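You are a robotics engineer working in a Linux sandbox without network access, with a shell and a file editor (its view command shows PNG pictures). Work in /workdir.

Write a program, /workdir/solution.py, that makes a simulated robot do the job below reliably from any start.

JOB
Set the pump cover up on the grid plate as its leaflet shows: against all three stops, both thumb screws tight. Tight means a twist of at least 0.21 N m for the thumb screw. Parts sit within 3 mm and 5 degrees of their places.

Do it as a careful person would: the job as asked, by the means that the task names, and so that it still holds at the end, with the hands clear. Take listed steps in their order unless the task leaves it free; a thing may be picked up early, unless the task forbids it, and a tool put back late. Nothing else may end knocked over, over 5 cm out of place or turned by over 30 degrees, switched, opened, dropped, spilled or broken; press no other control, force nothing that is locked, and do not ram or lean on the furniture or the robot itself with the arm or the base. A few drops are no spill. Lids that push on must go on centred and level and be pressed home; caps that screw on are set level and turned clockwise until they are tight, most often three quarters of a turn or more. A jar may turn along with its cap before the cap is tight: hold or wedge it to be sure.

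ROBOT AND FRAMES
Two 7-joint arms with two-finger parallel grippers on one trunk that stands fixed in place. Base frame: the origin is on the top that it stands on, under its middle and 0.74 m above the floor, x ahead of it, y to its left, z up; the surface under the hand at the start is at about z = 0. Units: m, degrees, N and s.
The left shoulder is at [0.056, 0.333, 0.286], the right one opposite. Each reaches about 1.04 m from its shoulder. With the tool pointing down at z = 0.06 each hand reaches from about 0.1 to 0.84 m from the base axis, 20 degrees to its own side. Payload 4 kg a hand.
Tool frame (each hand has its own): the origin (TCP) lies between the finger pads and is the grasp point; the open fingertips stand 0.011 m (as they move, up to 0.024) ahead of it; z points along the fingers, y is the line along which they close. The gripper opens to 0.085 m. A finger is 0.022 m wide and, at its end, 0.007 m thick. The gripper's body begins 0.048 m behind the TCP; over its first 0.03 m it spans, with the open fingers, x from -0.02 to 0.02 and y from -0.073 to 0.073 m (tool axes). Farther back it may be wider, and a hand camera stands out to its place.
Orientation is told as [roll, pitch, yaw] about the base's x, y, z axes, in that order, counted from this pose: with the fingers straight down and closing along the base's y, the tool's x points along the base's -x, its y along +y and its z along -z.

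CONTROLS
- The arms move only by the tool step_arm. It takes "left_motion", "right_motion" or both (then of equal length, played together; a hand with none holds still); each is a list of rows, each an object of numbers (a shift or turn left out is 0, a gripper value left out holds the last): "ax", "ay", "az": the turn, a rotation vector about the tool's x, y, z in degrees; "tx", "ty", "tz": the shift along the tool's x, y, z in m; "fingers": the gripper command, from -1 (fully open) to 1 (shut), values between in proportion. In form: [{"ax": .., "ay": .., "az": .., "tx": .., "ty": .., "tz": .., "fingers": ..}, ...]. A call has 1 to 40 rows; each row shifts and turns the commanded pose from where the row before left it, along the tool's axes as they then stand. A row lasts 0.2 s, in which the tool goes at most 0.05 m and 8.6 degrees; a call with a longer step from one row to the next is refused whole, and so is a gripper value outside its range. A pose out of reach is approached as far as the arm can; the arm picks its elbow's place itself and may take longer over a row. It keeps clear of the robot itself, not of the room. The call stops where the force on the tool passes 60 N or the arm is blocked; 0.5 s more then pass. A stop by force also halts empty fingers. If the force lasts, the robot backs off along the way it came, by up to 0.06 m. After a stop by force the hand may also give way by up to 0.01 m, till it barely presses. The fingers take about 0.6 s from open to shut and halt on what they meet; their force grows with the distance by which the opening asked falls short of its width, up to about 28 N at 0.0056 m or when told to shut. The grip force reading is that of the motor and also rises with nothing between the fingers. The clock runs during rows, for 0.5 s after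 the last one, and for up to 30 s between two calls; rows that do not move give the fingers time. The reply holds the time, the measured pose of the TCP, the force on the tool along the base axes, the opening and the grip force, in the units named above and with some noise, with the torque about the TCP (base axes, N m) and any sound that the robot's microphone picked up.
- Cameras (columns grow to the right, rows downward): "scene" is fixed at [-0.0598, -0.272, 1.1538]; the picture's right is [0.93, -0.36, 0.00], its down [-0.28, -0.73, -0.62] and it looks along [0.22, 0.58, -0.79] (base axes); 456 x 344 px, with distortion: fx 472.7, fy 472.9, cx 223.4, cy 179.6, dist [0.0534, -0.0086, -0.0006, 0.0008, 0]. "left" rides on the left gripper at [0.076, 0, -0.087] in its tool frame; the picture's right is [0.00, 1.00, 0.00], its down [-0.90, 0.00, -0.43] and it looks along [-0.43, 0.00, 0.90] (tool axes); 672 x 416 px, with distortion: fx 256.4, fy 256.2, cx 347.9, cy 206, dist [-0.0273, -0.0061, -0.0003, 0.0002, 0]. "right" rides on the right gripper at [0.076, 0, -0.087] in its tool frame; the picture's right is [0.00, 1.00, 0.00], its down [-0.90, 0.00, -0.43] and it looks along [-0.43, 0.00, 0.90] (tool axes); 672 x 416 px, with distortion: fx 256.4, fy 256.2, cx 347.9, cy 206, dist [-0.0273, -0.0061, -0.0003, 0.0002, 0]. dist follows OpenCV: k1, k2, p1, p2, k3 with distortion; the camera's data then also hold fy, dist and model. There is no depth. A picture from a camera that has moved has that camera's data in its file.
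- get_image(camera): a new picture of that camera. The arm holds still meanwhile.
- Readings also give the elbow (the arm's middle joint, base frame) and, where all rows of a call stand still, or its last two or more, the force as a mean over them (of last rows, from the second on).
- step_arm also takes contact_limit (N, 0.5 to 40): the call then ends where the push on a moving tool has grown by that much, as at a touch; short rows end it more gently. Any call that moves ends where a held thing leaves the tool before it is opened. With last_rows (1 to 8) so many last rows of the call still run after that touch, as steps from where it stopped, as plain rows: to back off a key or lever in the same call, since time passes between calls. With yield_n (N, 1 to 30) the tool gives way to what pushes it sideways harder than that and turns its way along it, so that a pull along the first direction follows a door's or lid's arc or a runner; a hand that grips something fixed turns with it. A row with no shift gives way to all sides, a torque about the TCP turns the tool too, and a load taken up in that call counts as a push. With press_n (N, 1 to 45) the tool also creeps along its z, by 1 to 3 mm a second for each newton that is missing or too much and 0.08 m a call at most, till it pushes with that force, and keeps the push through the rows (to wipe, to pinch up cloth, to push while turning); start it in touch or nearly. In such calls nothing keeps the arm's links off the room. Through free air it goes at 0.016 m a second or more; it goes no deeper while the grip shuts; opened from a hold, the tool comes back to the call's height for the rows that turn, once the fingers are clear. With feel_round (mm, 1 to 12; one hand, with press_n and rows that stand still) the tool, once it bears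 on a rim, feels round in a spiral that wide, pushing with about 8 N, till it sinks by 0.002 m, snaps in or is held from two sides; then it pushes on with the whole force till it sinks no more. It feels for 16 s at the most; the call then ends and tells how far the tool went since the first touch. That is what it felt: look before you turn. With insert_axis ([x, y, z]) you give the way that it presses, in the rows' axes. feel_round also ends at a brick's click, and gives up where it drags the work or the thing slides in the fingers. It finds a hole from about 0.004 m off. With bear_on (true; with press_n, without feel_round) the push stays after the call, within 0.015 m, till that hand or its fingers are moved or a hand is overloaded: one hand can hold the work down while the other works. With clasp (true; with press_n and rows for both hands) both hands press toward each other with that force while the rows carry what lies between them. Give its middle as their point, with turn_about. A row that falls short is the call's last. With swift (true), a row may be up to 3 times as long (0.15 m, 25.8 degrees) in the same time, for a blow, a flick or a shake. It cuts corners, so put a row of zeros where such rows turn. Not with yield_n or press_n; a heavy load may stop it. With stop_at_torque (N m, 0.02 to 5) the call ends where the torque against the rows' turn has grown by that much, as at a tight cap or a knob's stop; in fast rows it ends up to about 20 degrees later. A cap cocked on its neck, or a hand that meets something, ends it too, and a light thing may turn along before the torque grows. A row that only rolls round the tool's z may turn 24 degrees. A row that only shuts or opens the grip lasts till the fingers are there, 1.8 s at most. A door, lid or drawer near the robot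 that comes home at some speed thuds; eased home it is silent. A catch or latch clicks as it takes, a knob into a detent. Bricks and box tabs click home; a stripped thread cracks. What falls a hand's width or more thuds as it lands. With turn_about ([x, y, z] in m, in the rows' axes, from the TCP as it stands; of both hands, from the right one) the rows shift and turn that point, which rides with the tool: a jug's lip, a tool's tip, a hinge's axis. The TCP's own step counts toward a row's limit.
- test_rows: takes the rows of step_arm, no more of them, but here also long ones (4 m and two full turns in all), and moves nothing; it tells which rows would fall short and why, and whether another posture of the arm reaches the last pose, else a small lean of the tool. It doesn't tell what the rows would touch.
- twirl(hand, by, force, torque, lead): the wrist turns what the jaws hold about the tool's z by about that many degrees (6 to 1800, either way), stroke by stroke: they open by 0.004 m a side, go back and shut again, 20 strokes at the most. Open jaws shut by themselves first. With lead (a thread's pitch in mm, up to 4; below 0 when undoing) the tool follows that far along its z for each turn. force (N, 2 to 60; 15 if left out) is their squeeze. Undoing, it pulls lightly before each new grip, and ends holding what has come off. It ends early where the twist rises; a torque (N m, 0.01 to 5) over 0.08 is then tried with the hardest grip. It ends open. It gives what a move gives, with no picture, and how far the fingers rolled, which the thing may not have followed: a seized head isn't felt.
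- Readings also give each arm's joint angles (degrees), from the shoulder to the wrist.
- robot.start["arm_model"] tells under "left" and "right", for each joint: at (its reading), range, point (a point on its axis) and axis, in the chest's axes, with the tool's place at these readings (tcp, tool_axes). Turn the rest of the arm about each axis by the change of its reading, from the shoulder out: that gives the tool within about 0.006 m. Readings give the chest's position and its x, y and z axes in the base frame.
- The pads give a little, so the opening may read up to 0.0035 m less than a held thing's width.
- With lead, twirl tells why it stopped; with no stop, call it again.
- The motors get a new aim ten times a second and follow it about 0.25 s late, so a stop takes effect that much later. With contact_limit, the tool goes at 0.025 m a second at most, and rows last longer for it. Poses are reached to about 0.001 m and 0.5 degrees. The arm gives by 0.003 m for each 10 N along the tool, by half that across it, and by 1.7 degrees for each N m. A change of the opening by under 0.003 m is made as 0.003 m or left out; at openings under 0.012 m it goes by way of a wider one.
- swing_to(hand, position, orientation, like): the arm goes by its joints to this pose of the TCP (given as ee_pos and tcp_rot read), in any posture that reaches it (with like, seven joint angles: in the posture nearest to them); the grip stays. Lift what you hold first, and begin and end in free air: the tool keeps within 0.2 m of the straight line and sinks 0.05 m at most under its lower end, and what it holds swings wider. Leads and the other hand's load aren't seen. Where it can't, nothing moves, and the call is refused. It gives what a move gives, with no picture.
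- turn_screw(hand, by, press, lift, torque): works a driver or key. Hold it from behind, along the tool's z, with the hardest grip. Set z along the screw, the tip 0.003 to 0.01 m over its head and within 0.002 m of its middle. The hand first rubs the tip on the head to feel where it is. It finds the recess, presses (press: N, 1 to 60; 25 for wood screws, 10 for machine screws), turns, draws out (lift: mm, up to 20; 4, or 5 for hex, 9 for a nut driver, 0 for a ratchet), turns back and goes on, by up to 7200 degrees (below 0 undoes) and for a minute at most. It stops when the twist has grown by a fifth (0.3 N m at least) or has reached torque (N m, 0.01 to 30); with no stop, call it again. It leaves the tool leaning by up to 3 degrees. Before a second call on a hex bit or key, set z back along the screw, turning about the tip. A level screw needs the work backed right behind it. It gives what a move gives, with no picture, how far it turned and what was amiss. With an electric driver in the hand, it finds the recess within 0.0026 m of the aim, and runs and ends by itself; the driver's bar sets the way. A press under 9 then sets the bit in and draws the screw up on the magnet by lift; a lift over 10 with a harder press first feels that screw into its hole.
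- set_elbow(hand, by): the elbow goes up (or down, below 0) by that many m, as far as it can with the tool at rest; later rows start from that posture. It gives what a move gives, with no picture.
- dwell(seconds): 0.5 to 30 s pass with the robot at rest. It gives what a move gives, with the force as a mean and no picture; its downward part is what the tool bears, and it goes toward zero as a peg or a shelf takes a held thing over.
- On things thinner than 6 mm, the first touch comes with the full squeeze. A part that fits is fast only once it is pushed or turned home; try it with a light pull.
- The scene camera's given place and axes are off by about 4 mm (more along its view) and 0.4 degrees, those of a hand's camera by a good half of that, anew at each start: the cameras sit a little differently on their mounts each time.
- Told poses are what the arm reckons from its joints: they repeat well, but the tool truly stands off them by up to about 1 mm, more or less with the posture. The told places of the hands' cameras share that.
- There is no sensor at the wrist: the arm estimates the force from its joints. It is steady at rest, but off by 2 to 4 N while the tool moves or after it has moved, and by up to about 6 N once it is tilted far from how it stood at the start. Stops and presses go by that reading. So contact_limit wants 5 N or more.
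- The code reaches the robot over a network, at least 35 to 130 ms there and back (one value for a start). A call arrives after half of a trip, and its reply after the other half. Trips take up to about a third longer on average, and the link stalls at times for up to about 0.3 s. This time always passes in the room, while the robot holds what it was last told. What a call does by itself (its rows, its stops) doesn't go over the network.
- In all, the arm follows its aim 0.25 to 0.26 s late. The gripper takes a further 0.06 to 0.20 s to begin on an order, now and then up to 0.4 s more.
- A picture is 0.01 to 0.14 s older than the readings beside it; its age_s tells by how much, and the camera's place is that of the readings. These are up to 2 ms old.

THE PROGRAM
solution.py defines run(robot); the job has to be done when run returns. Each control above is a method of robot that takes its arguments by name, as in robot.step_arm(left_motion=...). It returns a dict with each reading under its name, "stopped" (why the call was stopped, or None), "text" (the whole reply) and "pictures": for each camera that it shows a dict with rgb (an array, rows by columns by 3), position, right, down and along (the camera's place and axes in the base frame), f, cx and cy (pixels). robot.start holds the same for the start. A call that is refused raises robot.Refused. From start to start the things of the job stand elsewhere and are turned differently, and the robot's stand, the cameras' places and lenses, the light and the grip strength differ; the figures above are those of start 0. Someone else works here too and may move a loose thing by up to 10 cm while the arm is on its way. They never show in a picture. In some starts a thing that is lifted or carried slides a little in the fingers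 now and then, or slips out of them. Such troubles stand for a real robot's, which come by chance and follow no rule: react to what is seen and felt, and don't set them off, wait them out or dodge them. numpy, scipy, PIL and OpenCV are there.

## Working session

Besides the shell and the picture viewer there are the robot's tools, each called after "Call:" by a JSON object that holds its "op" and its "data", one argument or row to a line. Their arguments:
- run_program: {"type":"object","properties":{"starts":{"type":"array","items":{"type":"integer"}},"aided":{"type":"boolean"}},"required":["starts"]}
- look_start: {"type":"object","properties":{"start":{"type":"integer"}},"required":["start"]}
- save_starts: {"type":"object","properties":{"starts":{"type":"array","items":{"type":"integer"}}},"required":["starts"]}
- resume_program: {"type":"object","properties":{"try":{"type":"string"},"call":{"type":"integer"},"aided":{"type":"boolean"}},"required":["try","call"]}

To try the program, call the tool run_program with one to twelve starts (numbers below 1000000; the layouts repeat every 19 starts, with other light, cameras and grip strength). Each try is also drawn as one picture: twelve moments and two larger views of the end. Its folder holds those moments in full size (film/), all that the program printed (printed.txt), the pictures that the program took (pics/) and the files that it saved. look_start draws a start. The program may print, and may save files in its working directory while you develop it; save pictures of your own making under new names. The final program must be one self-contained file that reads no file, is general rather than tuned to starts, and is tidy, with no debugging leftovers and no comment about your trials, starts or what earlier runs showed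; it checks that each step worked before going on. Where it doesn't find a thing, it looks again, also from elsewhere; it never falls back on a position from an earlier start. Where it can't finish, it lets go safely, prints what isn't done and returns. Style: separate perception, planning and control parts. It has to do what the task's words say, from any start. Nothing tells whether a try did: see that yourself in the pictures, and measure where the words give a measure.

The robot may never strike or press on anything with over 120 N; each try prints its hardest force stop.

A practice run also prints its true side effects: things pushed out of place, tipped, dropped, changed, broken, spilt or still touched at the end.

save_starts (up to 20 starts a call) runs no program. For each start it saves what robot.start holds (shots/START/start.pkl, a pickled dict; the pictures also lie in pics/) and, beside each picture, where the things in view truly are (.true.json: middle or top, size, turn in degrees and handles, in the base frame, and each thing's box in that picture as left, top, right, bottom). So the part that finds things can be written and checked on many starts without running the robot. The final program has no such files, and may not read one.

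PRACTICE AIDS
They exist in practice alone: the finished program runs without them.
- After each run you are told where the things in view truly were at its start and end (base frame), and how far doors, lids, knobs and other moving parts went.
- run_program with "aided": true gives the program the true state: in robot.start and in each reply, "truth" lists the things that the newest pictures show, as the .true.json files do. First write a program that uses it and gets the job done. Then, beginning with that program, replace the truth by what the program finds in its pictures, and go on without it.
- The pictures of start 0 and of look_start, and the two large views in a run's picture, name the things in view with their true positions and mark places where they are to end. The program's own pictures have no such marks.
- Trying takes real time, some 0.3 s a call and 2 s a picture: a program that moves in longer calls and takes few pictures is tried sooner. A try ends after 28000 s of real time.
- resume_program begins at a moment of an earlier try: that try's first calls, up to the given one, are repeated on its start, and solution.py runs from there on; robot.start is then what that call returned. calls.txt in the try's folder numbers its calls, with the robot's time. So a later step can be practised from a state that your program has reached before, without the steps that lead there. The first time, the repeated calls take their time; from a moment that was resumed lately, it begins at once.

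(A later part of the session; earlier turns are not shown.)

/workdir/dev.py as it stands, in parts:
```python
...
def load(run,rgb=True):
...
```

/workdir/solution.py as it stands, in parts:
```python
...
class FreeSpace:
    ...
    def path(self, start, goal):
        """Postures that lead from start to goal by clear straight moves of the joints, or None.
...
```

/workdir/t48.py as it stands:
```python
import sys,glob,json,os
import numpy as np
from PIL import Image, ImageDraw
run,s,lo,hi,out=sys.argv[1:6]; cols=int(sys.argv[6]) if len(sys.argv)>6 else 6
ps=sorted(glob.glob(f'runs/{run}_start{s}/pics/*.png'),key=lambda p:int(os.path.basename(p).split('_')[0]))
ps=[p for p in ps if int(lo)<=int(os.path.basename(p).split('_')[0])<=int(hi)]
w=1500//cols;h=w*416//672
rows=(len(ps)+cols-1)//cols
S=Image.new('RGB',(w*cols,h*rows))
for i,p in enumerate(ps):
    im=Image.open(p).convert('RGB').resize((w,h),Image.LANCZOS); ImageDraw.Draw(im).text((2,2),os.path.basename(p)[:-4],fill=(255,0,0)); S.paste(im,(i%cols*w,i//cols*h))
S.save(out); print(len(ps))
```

Call:
{"op": "run_program", "data": {
  "starts": [94,95,96,97,98,99,100,101,102,103,104,105]
}}

```text
start 94: the program ran to its end; ended at 1609 s after 707 calls; force stops 0; side effects: none; picture: runs/030_start94/film.png
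truly, at the start (base frame, m): blue rest middle [0.342, 0.268, 0.017], turned 167.0 degrees; blue rest middle [0.138, -0.057, 0.017], turned -16.0 degrees; blue rest middle [0.106, 0.043, 0.017], turned 1.0 degrees; red stop middle [0.076, 0.086, 0.026], turned -112.0 degrees; red stop middle [0.164, 0.399, 0.026], turned -128.0 degrees; red stop middle [0.356, 0.224, 0.026], turned 45.0 degrees; cast pump cover middle [0.363, 0.039, 0.017], turned -96.0 degrees; green heel post middle [0.42, -0.1, 0.026], turned 127.0 degrees; target tower middle [0.311, 0.188, 0.041], turned 66.0 degrees; clamp strap middle [0.378, 0.411, 0.006], turned 3.0 degrees; green heel post middle [0.122, 0.116, 0.026], turned 102.0 degrees; target tower middle [0.336, -0.103, 0.041], turned -12.0 degrees; clamp strap middle [0.268, -0.062, 0.006], turned -2.0 degrees; thumb screw middle [0.107, -0.134, 0.039], turned -102.0 degrees; thumb screw middle [0.333, -0.171, 0.01], turned 4.0 degrees; rest and stop holder middle [0.223, 0.29, 0.01], turned -90.0 degrees
truly, at the end (base frame, m): blue rest middle [0.183, 0.1, 0.019], turned -30.0 degrees; red stop middle [0.274, 0.1, 0.029], turned -68.0 degrees; red stop middle [0.273, 0.04, 0.029], turned -94.0 degrees; red stop middle [0.243, 0.131, 0.029], turned 59.0 degrees; cast pump cover middle [0.219, 0.071, 0.053], turned -90.0 degrees; green heel post middle [0.213, 0.16, 0.029], turned 82.0 degrees; target tower middle [0.273, 0.16, 0.044], turned 91.0 degrees; clamp strap middle [0.214, 0.006, 0.05], turned -91.0 degrees; green heel post middle [0.213, -0.02, 0.029], turned 56.0 degrees; target tower middle [0.273, -0.02, 0.044], turned 30.0 degrees; clamp strap middle [0.213, 0.134, 0.05], turned 90.0 degrees; thumb screw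 middle [0.213, 0.13, 0.045], turned -151.0 degrees; thumb screw middle [0.213, 0.01, 0.045], turned -72.0 degrees
Setback: a rest did not stay where it was put.
The pump cover is set up.

start 95: the program ran to its end; ended at 1401 s after 614 calls; force stops 0; side effects: none; picture: runs/030_start95/film.png
truly, at the start (base frame, m): blue rest middle [0.146, 0.619, 0.017], turned 109.0 degrees; blue rest middle [0.469, 0.574, 0.017], turned -12.0 degrees; blue rest middle [0.399, 0.786, 0.017], turned 136.0 degrees; red stop middle [0.214, 0.66, 0.026], turned -32.0 degrees; red stop middle [0.259, 0.763, 0.008], turned 176.0 degrees; red stop middle [0.392, 0.614, 0.026], turned -149.0 degrees; cast pump cover middle [0.456, 0.457, 0.017], turned -57.0 degrees; green heel post middle [0.436, 0.172, 0.026], turned -45.0 degrees; target tower middle [0.238, 0.337, 0.041], turned -54.0 degrees; clamp strap middle [0.361, 0.334, 0.006], turned -16.0 degrees; green heel post middle [0.488, 0.193, 0.026], turned 88.0 degrees; target tower middle [0.219, 0.409, 0.041], turned -22.0 degrees; clamp strap middle [0.476, 0.654, 0.006], turned -103.0 degrees; thumb screw middle [0.31, 0.261, 0.039], turned -101.0 degrees; thumb screw middle [0.299, 0.206, 0.039], turned -101.0 degrees; camera lens middle [0.323, 0.065, 0.021], turned -90.0 degrees
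truly, at the end (base frame, m): blue rest middle [0.283, 0.5, 0.019], turned 19.0 degrees; red stop middle [0.373, 0.5, 0.029], turned -78.0 degrees; red stop middle [0.373, 0.44, 0.029], turned -161.0 degrees; red stop middle [0.343, 0.531, 0.029], turned -147.0 degrees; cast pump cover middle [0.319, 0.472, 0.053], turned -91.0 degrees; green heel post middle [0.313, 0.56, 0.029], turned 60.0 degrees; target tower middle [0.373, 0.38, 0.044], turned -90.0 degrees; clamp strap middle [0.312, 0.406, 0.05], turned -89.0 degrees; green heel post middle [0.313, 0.38, 0.029], turned 150.0 degrees; target tower middle [0.373, 0.56, 0.044], turned -30.0 degrees; clamp strap middle [0.313, 0.534, 0.05], turned 90.0 degrees; thumb screw middle [0.313, 0.53, 0.045], turned -77.0 degrees; thumb screw middle [0.313, 0.41, 0.045], turned -85.0 degrees
Setback: the left hand was stopped: stopped in row 3 (left hand): the held thing left the tool; the commanded pose is now the measured one.
Setback: the left hand was stopped: stopped in row 3 (left hand): the held thing left the tool; the commanded pose is now the measured one.
The pump cover is set up.

start 96: the program ran to its end; ended at 1492 s after 669 calls; force stops 0; side effects: none; picture: runs/030_start96/film.png
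truly, at the start (base frame, m): blue rest middle [0.285, 0.386, 0.017], turned 88.0 degrees; blue rest middle [0.154, 0.086, 0.017], turned -24.0 degrees; blue rest middle [0.277, 0.232, 0.017], turned 100.0 degrees; red stop middle [0.197, 0.121, 0.026], turned -165.0 degrees; red stop middle [0.124, 0.218, 0.026], turned -39.0 degrees; red stop middle [0.404, 0.195, 0.026], turned 103.0 degrees; cast pump cover middle [0.475, 0.07, 0.017], turned -90.0 degrees; green heel post middle [0.231, -0.085, 0.026], turned 37.0 degrees; target tower middle [0.164, -0.196, 0.041], turned -161.0 degrees; clamp strap middle [0.487, 0.206, 0.006], turned -36.0 degrees; green heel post middle [0.431, -0.006, 0.026], turned -115.0 degrees; target tower middle [0.433, -0.095, 0.041], turned -96.0 degrees; clamp strap middle [0.494, -0.16, 0.006], turned 139.0 degrees; thumb screw middle [0.29, -0.071, 0.01], turned 76.0 degrees; thumb screw middle [0.308, -0.22, 0.01], turned 145.0 degrees; rest and stop holder middle [0.323, 0.29, 0.01], turned -90.0 degrees
truly, at the end (base frame, m): blue rest middle [0.283, 0.1, 0.019], turned -43.0 degrees; blue rest middle [0.313, 0.04, 0.019], turned 19.0 degrees; red stop middle [0.373, 0.04, 0.029], turned 166.0 degrees; red stop middle [0.343, 0.131, 0.029], turned -69.0 degrees; red stop middle [0.373, 0.1, 0.029], turned 102.0 degrees; cast pump cover middle [0.319, 0.072, 0.053], turned -90.0 degrees; green heel post middle [0.313, -0.02, 0.029], turned 63.0 degrees; target tower middle [0.373, 0.16, 0.044], turned -90.0 degrees; clamp strap middle [0.314, 0.007, 0.05], turned -93.0 degrees; green heel post middle [0.313, 0.16, 0.029], turned -100.0 degrees; target tower middle [0.373, -0.02, 0.044], turned -90.0 degrees; clamp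 strap middle [0.314, 0.134, 0.05], turned 90.0 degrees; thumb screw middle [0.313, 0.13, 0.045], turned 164.0 degrees; thumb screw middle [0.313, 0.01, 0.045], turned 166.0 degrees
Setback: the fingers do not hold the rest.
The pump cover is set up.

start 97: the program ran to its end; ended at 1776 s after 711 calls; force stops 0; side effects: none; picture: runs/030_start97/film.png
truly, at the start (base frame, m): blue rest middle [0.3, 0.755, 0.017], turned 143.0 degrees; blue rest middle [0.579, 0.691, 0.017], turned -109.0 degrees; blue rest middle [0.362, 0.741, 0.017], turned 50.0 degrees; red stop middle [0.17, 0.594, 0.008], turned 167.0 degrees; red stop middle [0.415, 0.766, 0.026], turned -36.0 degrees; red stop middle [0.429, 0.58, 0.026], turned 152.0 degrees; cast pump cover middle [0.467, 0.412, 0.017], turned -84.0 degrees; green heel post middle [0.162, 0.207, 0.026], turned -40.0 degrees; target tower middle [0.407, 0.271, 0.041], turned -175.0 degrees; clamp strap middle [0.476, 0.674, 0.006], turned 7.0 degrees; green heel post middle [0.184, 0.435, 0.026], turned 166.0 degrees; target tower middle [0.483, 0.324, 0.041], turned 104.0 degrees; clamp strap middle [0.498, 0.245, 0.006], turned 54.0 degrees; thumb screw middle [0.307, 0.31, 0.02], turned 171.0 degrees; thumb screw middle [0.293, 0.148, 0.039], turned -82.0 degrees; camera lens middle [0.323, 0.015, 0.021], turned -90.0 degrees
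truly, at the end (base frame, m): red stop middle [0.373, 0.39, 0.029], turned 3.0 degrees; red stop middle [0.374, 0.45, 0.029], turned 39.0 degrees; red stop middle [0.343, 0.48, 0.029], turned 137.0 degrees; cast pump cover middle [0.319, 0.421, 0.053], turned -91.0 degrees; green heel post middle [0.313, 0.33, 0.029], turned -100.0 degrees; target tower middle [0.373, 0.51, 0.044], turned -90.0 degrees; clamp strap middle [0.314, 0.484, 0.05], turned 91.0 degrees; green heel post middle [0.313, 0.51, 0.029], turned -116.0 degrees; target tower middle [0.373, 0.33, 0.044], turned 92.0 degrees; clamp strap middle [0.313, 0.356, 0.05], turned -90.0 degrees; thumb screw middle [0.313, 0.36, 0.045], turned -113.0 degrees; thumb screw middle [0.313, 0.48, 0.045], turned -30.0 degrees
The pump cover is set up.

start 98: the program ran to its end; ended at 1302 s after 578 calls; force stops 0; side effects: none; picture: runs/030_start98/film.png
truly, at the start (base frame, m): blue rest middle [0.358, 0.2, 0.017], turned -170.0 degrees; blue rest middle [0.178, 0.366, 0.017], turned -1.0 degrees; blue rest middle [0.493, 0.26, 0.017], turned 35.0 degrees; red stop middle [0.202, 0.176, 0.026], turned 119.0 degrees; red stop middle [0.32, 0.399, 0.026], turned 91.0 degrees; red stop middle [0.395, 0.212, 0.026], turned 146.0 degrees; cast pump cover middle [0.485, 0.075, 0.017], turned -94.0 degrees; green heel post middle [0.195, -0.218, 0.026], turned -178.0 degrees; target tower middle [0.369, -0.073, 0.041], turned -32.0 degrees; clamp strap middle [0.468, 0.335, 0.006], turned 104.0 degrees; green heel post middle [0.42, -0.04, 0.026], turned -48.0 degrees; target tower middle [0.21, -0.079, 0.041], turned 159.0 degrees; clamp strap middle [0.443, 0.189, 0.006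], turned 72.0 degrees; thumb screw middle [0.323, -0.122, 0.039], turned -90.0 degrees; thumb screw middle [0.401, -0.243, 0.01], turned 5.0 degrees; rest and stop holder middle [0.323, 0.29, 0.01], turned -90.0 degrees
truly, at the end (base frame, m): red stop middle [0.343, 0.13, 0.029], turned 120.0 degrees; red stop middle [0.373, 0.04, 0.029], turned 46.0 degrees; red stop middle [0.373, 0.1, 0.029], turned 120.0 degrees; cast pump cover middle [0.319, 0.071, 0.053], turned -90.0 degrees; green heel post middle [0.313, -0.02, 0.029], turned -108.0 degrees; target tower middle [0.373, -0.02, 0.044], turned -30.0 degrees; clamp strap middle [0.312, 0.006, 0.05], turned -88.0 degrees; green heel post middle [0.313, 0.16, 0.029], turned 42.0 degrees; target tower middle [0.373, 0.16, 0.044], turned -150.0 degrees; clamp strap middle [0.313, 0.134, 0.05], turned 90.0 degrees; thumb screw middle [0.313, 0.13, 0.045], turned -97.0 degrees; thumb screw middle [0.313, 0.01, 0.045], turned -8.0 degrees
Setback: a thumb screw did not stay where it was put.
The pump cover is set up.

start 99: the program ran to its end; ended at 1499 s after 676 calls; force stops 0; side effects: none; picture: runs/030_start99/film.png
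truly, at the start (base frame, m): blue rest middle [0.166, 0.12, 0.017], turned 129.0 degrees; blue rest middle [0.423, 0.378, 0.017], turned -6.0 degrees; blue rest middle [0.25, 0.192, 0.017], turned 116.0 degrees; red stop middle [0.136, 0.256, 0.026], turned 23.0 degrees; red stop middle [0.125, 0.209, 0.026], turned -167.0 degrees; red stop middle [0.429, 0.196, 0.026], turned -64.0 degrees; cast pump cover middle [0.467, -0.013, 0.017], turned 78.0 degrees; green heel post middle [0.343, 0.16, 0.029], turned -91.0 degrees; target tower middle [0.221, -0.045, 0.041], turned 44.0 degrees; clamp strap middle [0.489, 0.256, 0.006], turned 59.0 degrees; green heel post middle [0.109, -0.104, 0.026], turned -125.0 degrees; target tower middle [0.153, -0.038, 0.041], turned 68.0 degrees; clamp strap middle [0.117, -0.069, 0.006], turned 134.0 degrees; thumb screw middle [0.326, -0.061, 0.01], turned 100.0 degrees; thumb screw middle [0.345, -0.199, 0.039], turned -98.0 degrees; clamp holder middle [0.349, -0.171, 0.012], turned -98.0 degrees
truly, at the end (base frame, m): blue rest middle [0.283, 0.1, 0.019], turned 131.0 degrees; red stop middle [0.373, 0.04, 0.029], turned -36.0 degrees; red stop middle [0.373, 0.1, 0.029], turned 88.0 degrees; red stop middle [0.343, 0.13, 0.029], turned -34.0 degrees; cast pump cover middle [0.319, 0.071, 0.053], turned -90.0 degrees; green heel post middle [0.313, 0.16, 0.029], turned -59.0 degrees; target tower middle [0.373, 0.16, 0.044], turned 90.0 degrees; clamp strap middle [0.313, 0.006, 0.05], turned -89.0 degrees; green heel post middle [0.313, -0.02, 0.029], turned -93.0 degrees; target tower middle [0.373, -0.02, 0.044], turned 90.0 degrees; clamp strap middle [0.312, 0.134, 0.05], turned 87.0 degrees; thumb screw middle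 [0.313, 0.01, 0.045], turned 33.0 degrees; thumb screw middle [0.313, 0.13, 0.045], turned -81.0 degrees
Setback: the right hand did not get there.
Setback: the left arm was stopped: stopped (left hand): the held thing left the tool; the commanded pose is now the measured one.
The pump cover is set up.

start 100: the program ran to its end; ended at 1341 s after 558 calls; force stops 0; side effects: none; picture: runs/030_start100/film.png
truly, at the start (base frame, m): blue rest middle [0.488, 0.201, 0.017], turned 10.0 degrees; blue rest middle [0.334, 0.409, 0.017], turned 58.0 degrees; blue rest middle [0.206, 0.236, 0.017], turned 6.0 degrees; red stop middle [0.111, 0.142, 0.026], turned 127.0 degrees; red stop middle [0.219, 0.376, 0.026], turned 155.0 degrees; red stop middle [0.364, 0.211, 0.026], turned 157.0 degrees; cast pump cover middle [0.473, 0.064, 0.017], turned -88.0 degrees; green heel post middle [0.484, -0.133, 0.026], turned -51.0 degrees; target tower middle [0.402, -0.255, 0.041], turned -115.0 degrees; clamp strap middle [0.446, 0.248, 0.006], turned -82.0 degrees; green heel post middle [0.162, -0.25, 0.026], turned 175.0 degrees; target tower middle [0.47, -0.049, 0.041], turned -19.0 degrees; clamp strap middle [0.156, 0.081, 0.006], turned -147.0 degrees; thumb screw middle [0.298, -0.066, 0.01], turned 130.0 degrees; thumb screw middle [0.146, -0.147, 0.01], turned -167.0 degrees; rest and stop holder middle [0.323, 0.29, 0.01], turned -90.0 degrees
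truly, at the end (base frame, m): red stop middle [0.343, 0.13, 0.029], turned 102.0 degrees; red stop middle [0.373, 0.04, 0.029], turned 140.0 degrees; red stop middle [0.374, 0.1, 0.029], turned 142.0 degrees; cast pump cover middle [0.319, 0.071, 0.053], turned -90.0 degrees; green heel post middle [0.313, 0.16, 0.029], turned -6.0 degrees; target tower middle [0.373, -0.02, 0.044], turned -90.0 degrees; clamp strap middle [0.312, 0.007, 0.05], turned -89.0 degrees; green heel post middle [0.313, -0.02, 0.029], turned -170.0 degrees; target tower middle [0.373, 0.16, 0.044], turned -29.0 degrees; clamp strap middle [0.313, 0.133, 0.05], turned 90.0 degrees; thumb screw middle [0.313, 0.13, 0.045], turned -149.0 degrees; thumb screw middle [0.313, 0.01, 0.045], turned -86.0 degrees
The pump cover is set up.

start 101: the program ran to its end; ended at 1631 s after 721 calls; force stops 0; side effects: none; picture: runs/030_start101/film.png
truly, at the start (base frame, m): blue rest middle [0.472, 0.658, 0.017], turned -54.0 degrees; blue rest middle [0.343, 0.758, 0.017], turned 31.0 degrees; blue rest middle [0.446, 0.501, 0.017], turned -144.0 degrees; red stop middle [0.101, 0.621, 0.026], turned 153.0 degrees; red stop middle [0.173, 0.675, 0.026], turned -173.0 degrees; red stop middle [0.451, 0.551, 0.008], turned 169.0 degrees; cast pump cover middle [0.479, 0.364, 0.017], turned -89.0 degrees; green heel post middle [0.414, 0.304, 0.009], turned -131.0 degrees; target tower middle [0.23, 0.188, 0.041], turned 56.0 degrees; clamp strap middle [0.45, 0.46, 0.006], turned 177.0 degrees; green heel post middle [0.449, 0.229, 0.009], turned -133.0 degrees; target tower middle [0.202, 0.133, 0.041], turned 37.0 degrees; clamp strap middle [0.48, 0.171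, 0.006], turned 48.0 degrees; thumb screw middle [0.291, 0.275, 0.01], turned 110.0 degrees; thumb screw middle [0.336, 0.17, 0.039], turned -91.0 degrees; camera lens middle [0.323, 0.015, 0.021], turned -90.0 degrees
truly, at the end (base frame, m): red stop middle [0.373, 0.45, 0.029], turned 63.0 degrees; red stop middle [0.343, 0.481, 0.029], turned 98.0 degrees; red stop middle [0.373, 0.39, 0.029], turned -115.0 degrees; cast pump cover middle [0.319, 0.421, 0.053], turned -90.0 degrees; green heel post middle [0.313, 0.51, 0.029], turned -65.0 degrees; target tower middle [0.373, 0.33, 0.044], turned 90.0 degrees; clamp strap middle [0.313, 0.484, 0.05], turned 90.0 degrees; green heel post middle [0.313, 0.33, 0.029], turned 148.0 degrees; target tower middle [0.373, 0.51, 0.044], turned 150.0 degrees; clamp strap middle [0.313, 0.356, 0.05], turned -90.0 degrees; thumb screw middle [0.313, 0.36, 0.045], turned -148.0 degrees; thumb screw middle [0.313, 0.48, 0.045], turned -62.0 degrees
The pump cover is set up.

start 102: the program ran to its end; ended at 1433 s after 633 calls; force stops 0; side effects: none; picture: runs/030_start102/film.png
truly, at the start (base frame, m): blue rest middle [0.277, 0.69, 0.017], turned -179.0 degrees; blue rest middle [0.13, 0.458, 0.017], turned -164.0 degrees; blue rest middle [0.116, 0.681, 0.017], turned -111.0 degrees; red stop middle [0.163, 0.578, 0.026], turned 118.0 degrees; red stop middle [0.376, 0.672, 0.026], turned 46.0 degrees; red stop middle [0.456, 0.529, 0.026], turned 56.0 degrees; cast pump cover middle [0.478, 0.4, 0.017], turned -88.0 degrees; green heel post middle [0.26, 0.067, 0.026], turned 111.0 degrees; target tower middle [0.218, 0.161, 0.041], turned 178.0 degrees; clamp strap middle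 [0.495, 0.667, 0.006], turned -35.0 degrees; green heel post middle [0.431, 0.158, 0.026], turned 122.0 degrees; target tower middle [0.238, 0.245, 0.041], turned -155.0 degrees; clamp strap middle [0.478, 0.216, 0.006], turned -154.0 degrees; thumb screw middle [0.35, 0.252, 0.019], turned -22.0 degrees; thumb screw middle [0.323, 0.122, 0.039], turned -90.0 degrees; lamp ring middle [0.478, -0.005, 0.006], turned -90.0 degrees
truly, at the end (base frame, m): red stop middle [0.373, 0.4, 0.029], turned 57.0 degrees; red stop middle [0.373, 0.34, 0.029], turned 1.0 degrees; red stop middle [0.343, 0.431, 0.029], turned 41.0 degrees; cast pump cover middle [0.318, 0.372, 0.053], turned -90.0 degrees; green heel post middle [0.313, 0.28, 0.029], turned 81.0 degrees; target tower middle [0.373, 0.46, 0.044], turned -90.0 degrees; clamp strap middle [0.313, 0.306, 0.05], turned -89.0 degrees; green heel post middle [0.313, 0.46, 0.029], turned -133.0 degrees; target tower middle [0.373, 0.28, 0.044], turned -150.0 degrees; clamp strap middle [0.313, 0.434, 0.05], turned 90.0 degrees; thumb screw middle [0.313, 0.31, 0.045], turned -156.0 degrees; thumb screw middle [0.313, 0.43, 0.045], turned -10.0 degrees
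Setback: the thumb screw is not in the fingers as it should be.
Setback: the thumb screw is not in the fingers as it should be.
The pump cover is set up.

start 103: the program ran to its end; ended at 1729 s after 773 calls; force stops 0; side effects: none; picture: runs/030_start103/film.png
truly, at the start (base frame, m): blue rest middle [0.107, 0.106, 0.017], turned 67.0 degrees; blue rest middle [0.098, 0.204, 0.017], turned -144.0 degrees; blue rest middle [0.201, 0.317, 0.017], turned -110.0 degrees; red stop middle [0.261, 0.212, 0.008], turned -2.0 degrees; red stop middle [0.387, 0.398, 0.026], turned 53.0 degrees; red stop middle [0.435, 0.213, 0.026], turned 74.0 degrees; cast pump cover middle [0.486, 0.109, 0.017], turned 94.0 degrees; green heel post middle [0.204, 0.103, 0.026], turned -125.0 degrees; target tower middle [0.499, -0.051, 0.017], turned 145.0 degrees; clamp strap middle [0.476, 0.288, 0.006], turned 135.0 degrees; green heel post middle [0.223, -0.102, 0.026], turned 109.0 degrees; target tower middle [0.453, -0.206, 0.041], turned 17.0 degrees; clamp strap middle [0.481, -0.025, 0.006], turned -73.0 degrees; thumb screw middle [0.362, -0.055, 0.01], turned -150.0 degrees; thumb screw middle [0.32, -0.221, 0.01], turned -4.0 degrees; set-up leaflet middle [0.653, 0.074, 0.133], turned -90.0 degrees
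truly, at the end (base frame, m): blue rest middle [0.283, 0.1, 0.019], turned -144.0 degrees; red stop middle [0.373, 0.04, 0.029], turned 17.0 degrees; red stop middle [0.373, 0.1, 0.029], turned -37.0 degrees; red stop middle [0.343, 0.131, 0.029], turned 103.0 degrees; cast pump cover middle [0.319, 0.071, 0.053], turned -90.0 degrees; green heel post middle [0.313, 0.16, 0.029], turned -143.0 degrees; target tower middle [0.373, -0.02, 0.044], turned 150.0 degrees; clamp strap middle [0.313, 0.134, 0.05], turned 90.0 degrees; green heel post middle [0.313, -0.02, 0.029], turned 123.0 degrees; target tower middle [0.373, 0.16, 0.044], turned 31.0 degrees; clamp strap middle [0.312, 0.006, 0.05], turned -89.0 degrees; thumb screw middle [0.313, 0.13, 0.045], turned -146.0 degrees; thumb screw middle [0.313, 0.01, 0.045], turned 160.0 degrees
Setback: the fingers do not hold the rest.
The pump cover is set up.

start 104: the program ran to its end; ended at 1635 s after 722 calls; force stops 0; side effects: none; picture: runs/030_start104/film.png
truly, at the start (base frame, m): blue rest middle [0.446, 0.687, 0.017], turned -130.0 degrees; blue rest middle [0.233, 0.724, 0.01], turned 7.0 degrees; blue rest middle [0.141, 0.427, 0.017], turned 103.0 degrees; red stop middle [0.185, 0.567, 0.026], turned 17.0 degrees; red stop middle [0.288, 0.683, 0.033], turned -83.0 degrees; red stop middle [0.33, 0.553, 0.026], turned 174.0 degrees; cast pump cover middle [0.427, 0.434, 0.017], turned -95.0 degrees; green heel post middle [0.356, 0.552, 0.009], turned 159.0 degrees; target tower middle [0.175, 0.211, 0.041], turned -92.0 degrees; clamp strap middle [0.434, 0.604, 0.006], turned -29.0 degrees; green heel post middle [0.413, 0.326, 0.026], turned 50.0 degrees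; target tower middle [0.145, 0.347, 0.041], turned -23.0 degrees; clamp strap middle [0.405, 0.157, 0.006], turned 83.0 degrees; thumb screw middle [0.206, 0.27, 0.01], turned 116.0 degrees; thumb screw middle [0.262, 0.131, 0.01], turned 148.0 degrees; rest and stop holder middle [0.292, 0.656, 0.01], turned -83.0 degrees
truly, at the end (base frame, m): red stop middle [0.323, 0.39, 0.029], turned -28.0 degrees; red stop middle [0.324, 0.45, 0.029], turned -126.0 degrees; red stop middle [0.293, 0.48, 0.029], turned 159.0 degrees; cast pump cover middle [0.269, 0.421, 0.053], turned -91.0 degrees; green heel post middle [0.263, 0.33, 0.029], turned -27.0 degrees; target tower middle [0.323, 0.51, 0.044], turned -91.0 degrees; clamp strap middle [0.264, 0.356, 0.05], turned -92.0 degrees; green heel post middle [0.263, 0.51, 0.029], turned 97.0 degrees; target tower middle [0.323, 0.33, 0.044], turned -29.0 degrees; clamp strap middle [0.263, 0.484, 0.05], turned 92.0 degrees; thumb screw middle [0.263, 0.36, 0.045], turned -113.0 degrees; thumb screw middle [0.263, 0.48, 0.045], turned 108.0 degrees
Setback: a heel post did not stay where it was put.
The pump cover is set up.

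start 105: the program ran to its end; ended at 1783 s after 796 calls; force stops 0; side effects: none; picture: runs/030_start105/film.png
truly, at the start (base frame, m): blue rest middle [0.442, 0.316, 0.017], turned 62.0 degrees; blue rest middle [0.396, 0.363, 0.017], turned -37.0 degrees; blue rest middle [0.074, 0.232, 0.017], turned 170.0 degrees; red stop middle [0.18, 0.195, 0.026], turned 36.0 degrees; red stop middle [0.267, 0.318, 0.033], turned -90.0 degrees; red stop middle [0.433, 0.207, 0.026], turned -161.0 degrees; cast pump cover middle [0.454, 0.062, 0.017], turned 167.0 degrees; green heel post middle [0.386, -0.064, 0.026], turned -106.0 degrees; target tower middle [0.445, -0.102, 0.041], turned 30.0 degrees; clamp strap middle [0.272, 0.4, 0.006], turned -93.0 degrees; green heel post middle [0.183, 0.027, 0.026], turned 1.0 degrees; target tower middle [0.468, 0.156, 0.041], turned -134.0 degrees; clamp strap middle [0.1, -0.01, 0.006], turned 161.0 degrees; thumb screw middle [0.253, -0.09, 0.01], turned -110.0 degrees; thumb screw middle [0.259, -0.222, 0.026], turned -33.0 degrees; rest and stop holder middle [0.267, 0.29, 0.01], turned -90.0 degrees
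truly, at the end (base frame, m): blue rest middle [0.283, 0.1, 0.019], turned -111.0 degrees; red stop middle [0.373, 0.04, 0.029], turned 6.0 degrees; red stop middle [0.373, 0.1, 0.029], turned -121.0 degrees; red stop middle [0.343, 0.131, 0.029], turned 169.0 degrees; cast pump cover middle [0.319, 0.072, 0.053], turned -90.0 degrees; green heel post middle [0.313, 0.16, 0.029], turned -106.0 degrees; target tower middle [0.373, -0.02, 0.044], turned 30.0 degrees; clamp strap middle [0.313, 0.134, 0.05], turned 90.0 degrees; green heel post middle [0.313, -0.02, 0.029], turned -30.0 degrees; target tower middle [0.373, 0.16, 0.044], turned -150.0 degrees; clamp strap middle [0.313, 0.006, 0.05], turned -90.0 degrees; thumb screw middle [0.313, 0.13, 0.045], turned -90.0 degrees; thumb screw middle [0.313, 0.01, 0.045], turned 150.0 degrees
Setback: the thumb screw is not in the fingers as it should be.
Setback: the fingers do not hold the thumb screw.
Setback: the fingers do not hold the thumb screw.
Setback: a thumb screw did not stay where it was put.
Setback: a thumb screw did not stay where it was put.
The pump cover is set up.
```

```bash
cd /workdir && cat > t56.py <<'E'
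import sys,glob,json,os
import numpy as np
from PIL import Image, ImageDraw
run,out=sys.argv[1:3]; starts=sys.argv[3:]
S=Image.new('RGB',(1512,312*((len(starts)+2)//3)))
for i,s in enumerate(starts):
    ps=sorted(glob.glob(f'runs/{run}_start{s}/pics/*.png'),key=lambda p:int(os.path.basename(p).split('_')[0]))[-4:]
    p=min(ps,key=lambda p:json.load(open(p[:-3]+'json'))['along'][2])
    im=Image.open(p).convert('RGB').resize((504,312),Image.LANCZOS); ImageDraw.Draw(im).text((4,4),f'{s} {os.path.basename(p)}',fill=(255,0,0)); S.paste(im,(i%3*504,i//3*312))
S.save(out)
E
python t56.py 030 v/end.png $(seq 94 105); python t48.py 030 95 130 300 v/s95.png 7; for s in 99 105; do grep -n twirl runs/030_start$s/calls.txt | head -1; ls runs/030_start$s/pics/*.png | wc -l; done; cmp solution.py runs/030_start99/solution.py
```

```text
33
523:523 1012.3 s twirl
151
651:651 1309.0 s twirl
202
```

View /workdir/v/end.png

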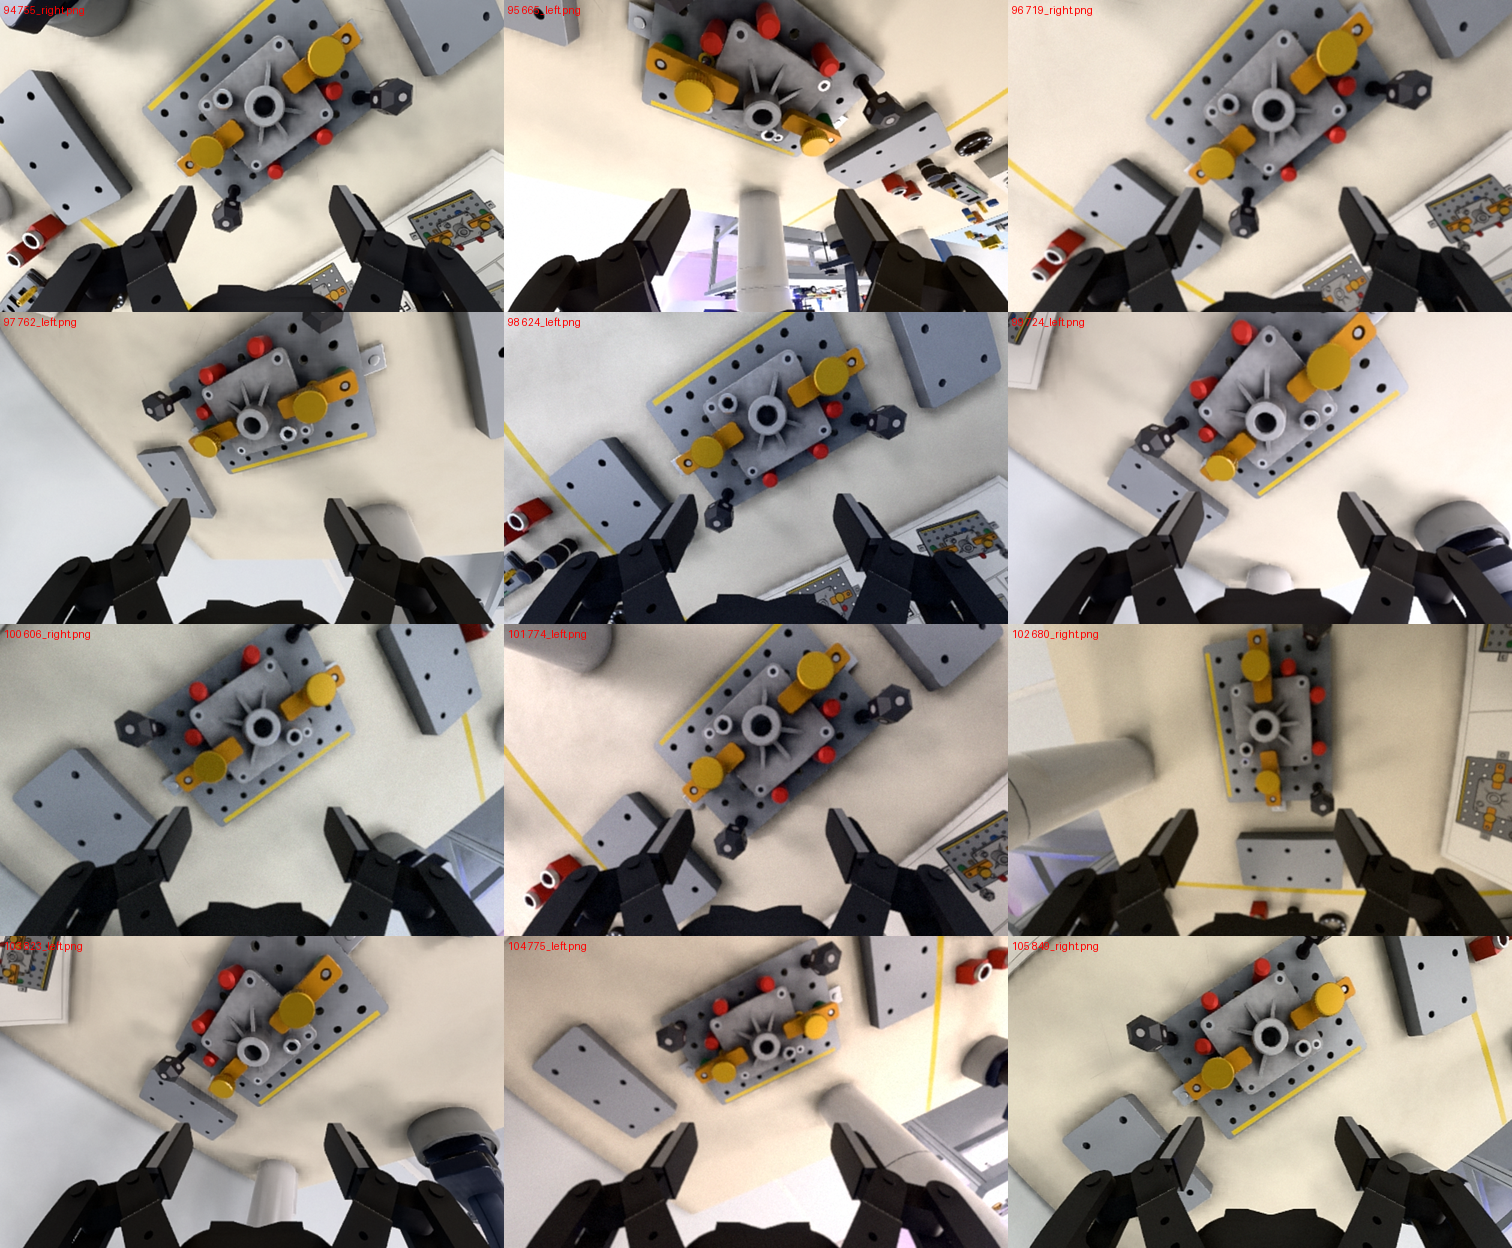

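View /workdir/v/s95.png

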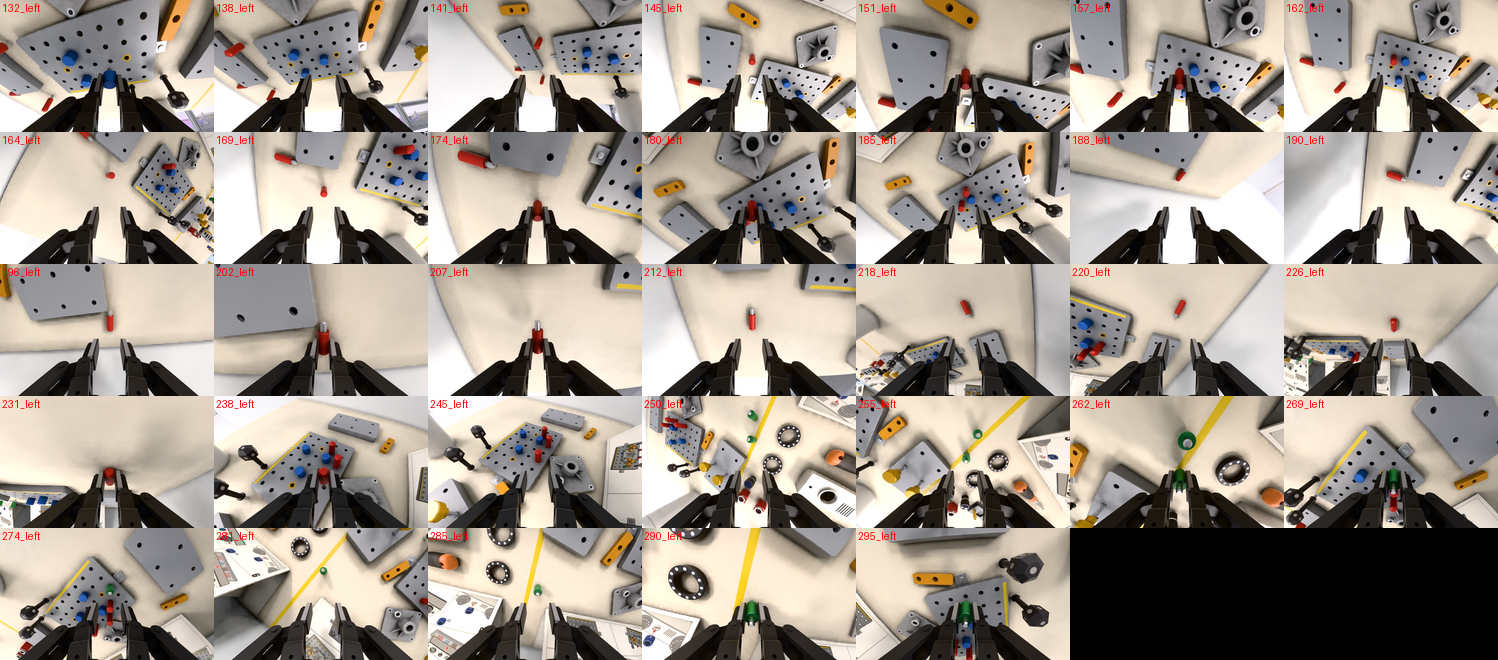

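```bash
cd /workdir && python t48.py 030 95 300 520 v/s95.png 8; python t48.py 030 99 170 500 v/s99.png 9
```

```text
58
67
```

View /workdir/v/s95.png

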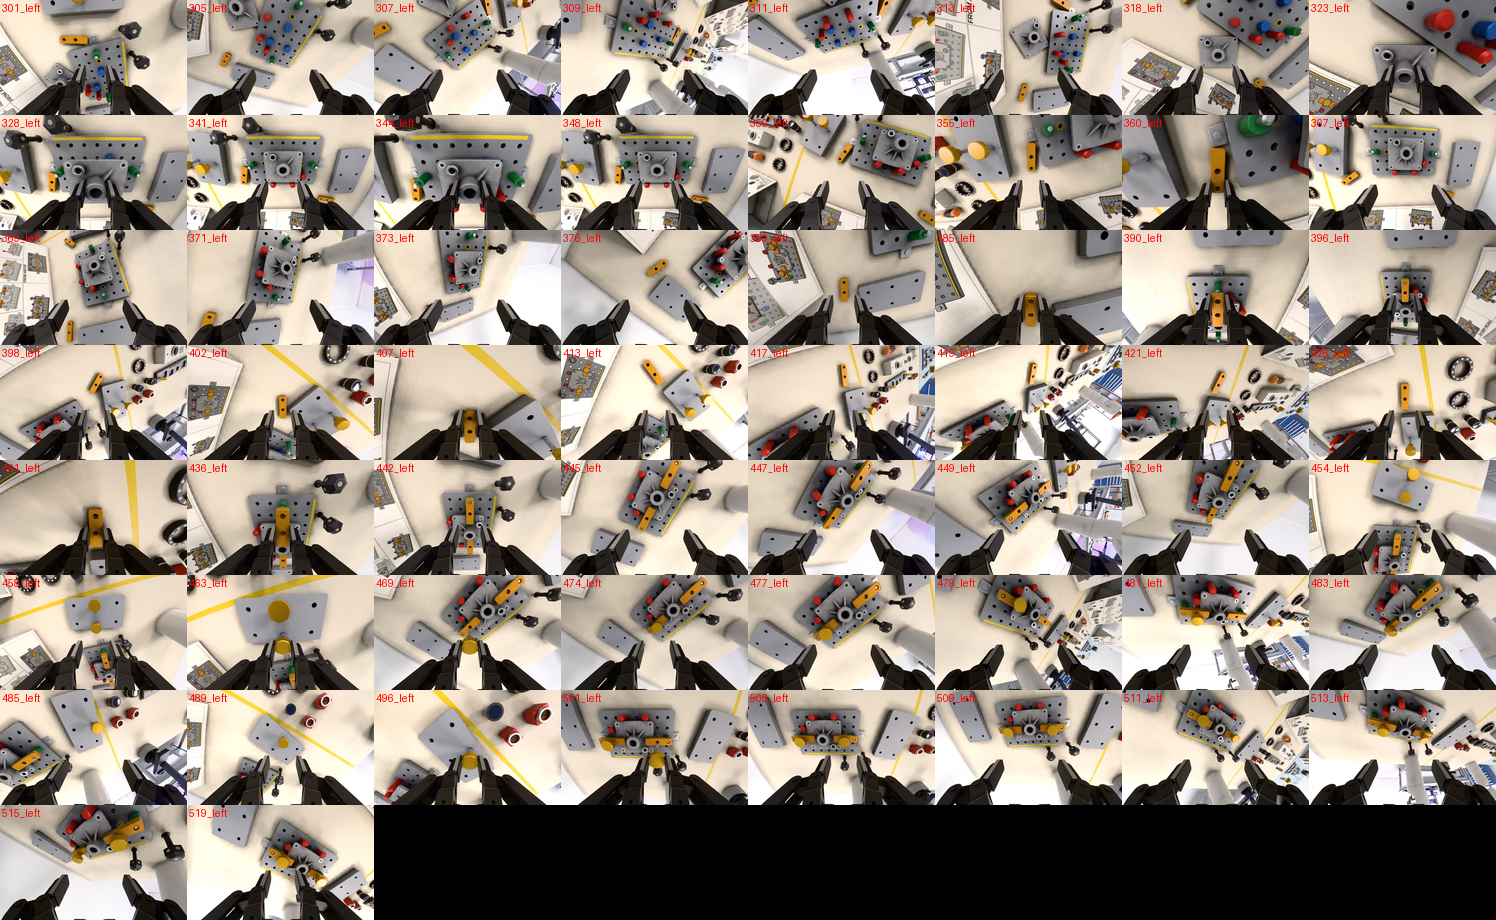

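View /workdir/v/s99.png

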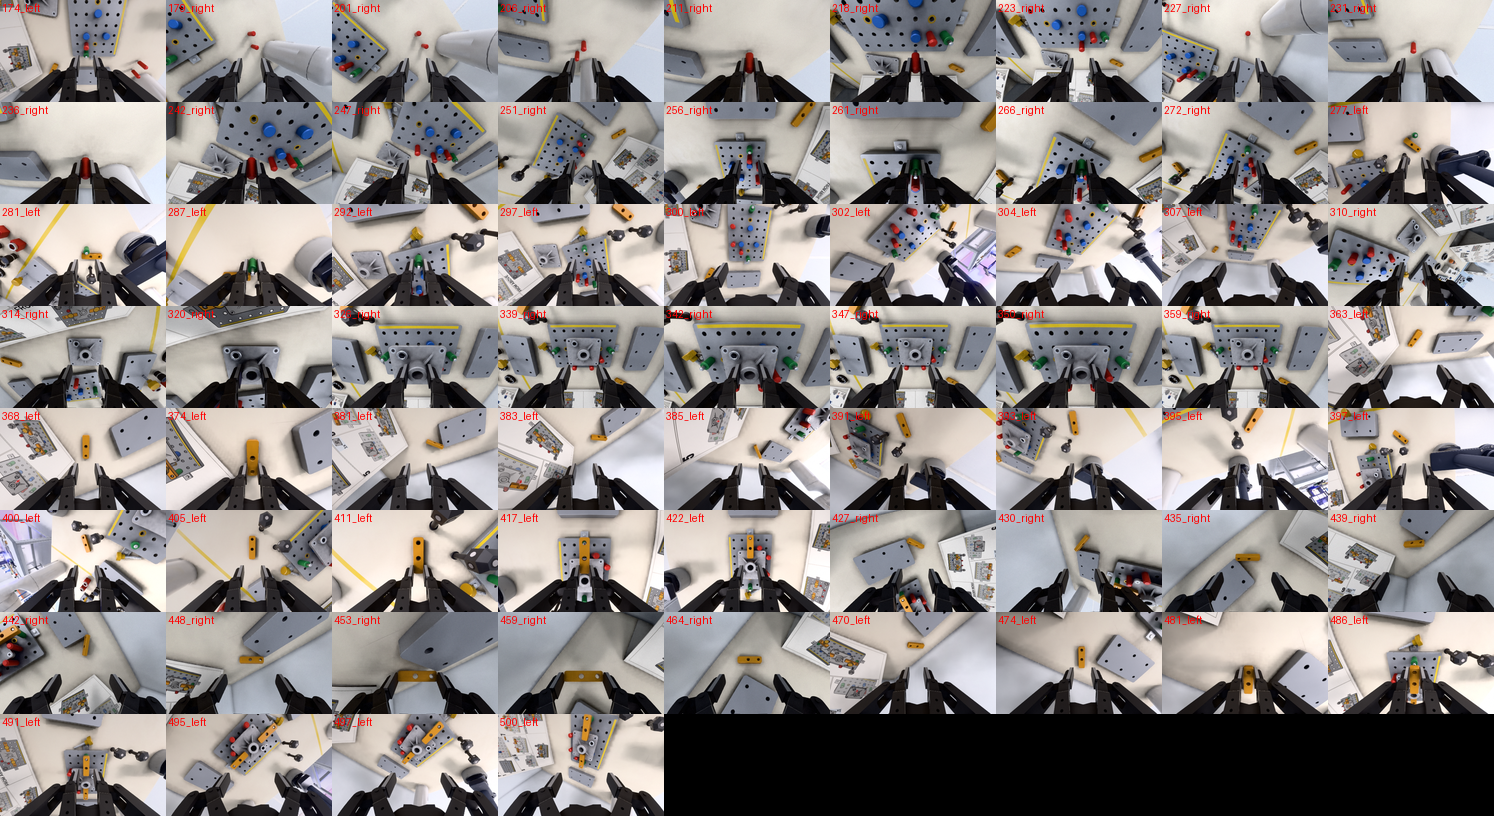

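```bash
cd /workdir; kill 4449 2>/dev/null; python3 -m py_compile solution.py && echo compiles; wc -l solution.py; ls -la solution.py; grep -nE "open\(|pickle|truth|imwrite|np\.load|np\.save" solution.py | head
```

```text
compiles
3042 solution.py
-rw-r--r-- 1 agent agent 146887 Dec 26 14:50 solution.py
```

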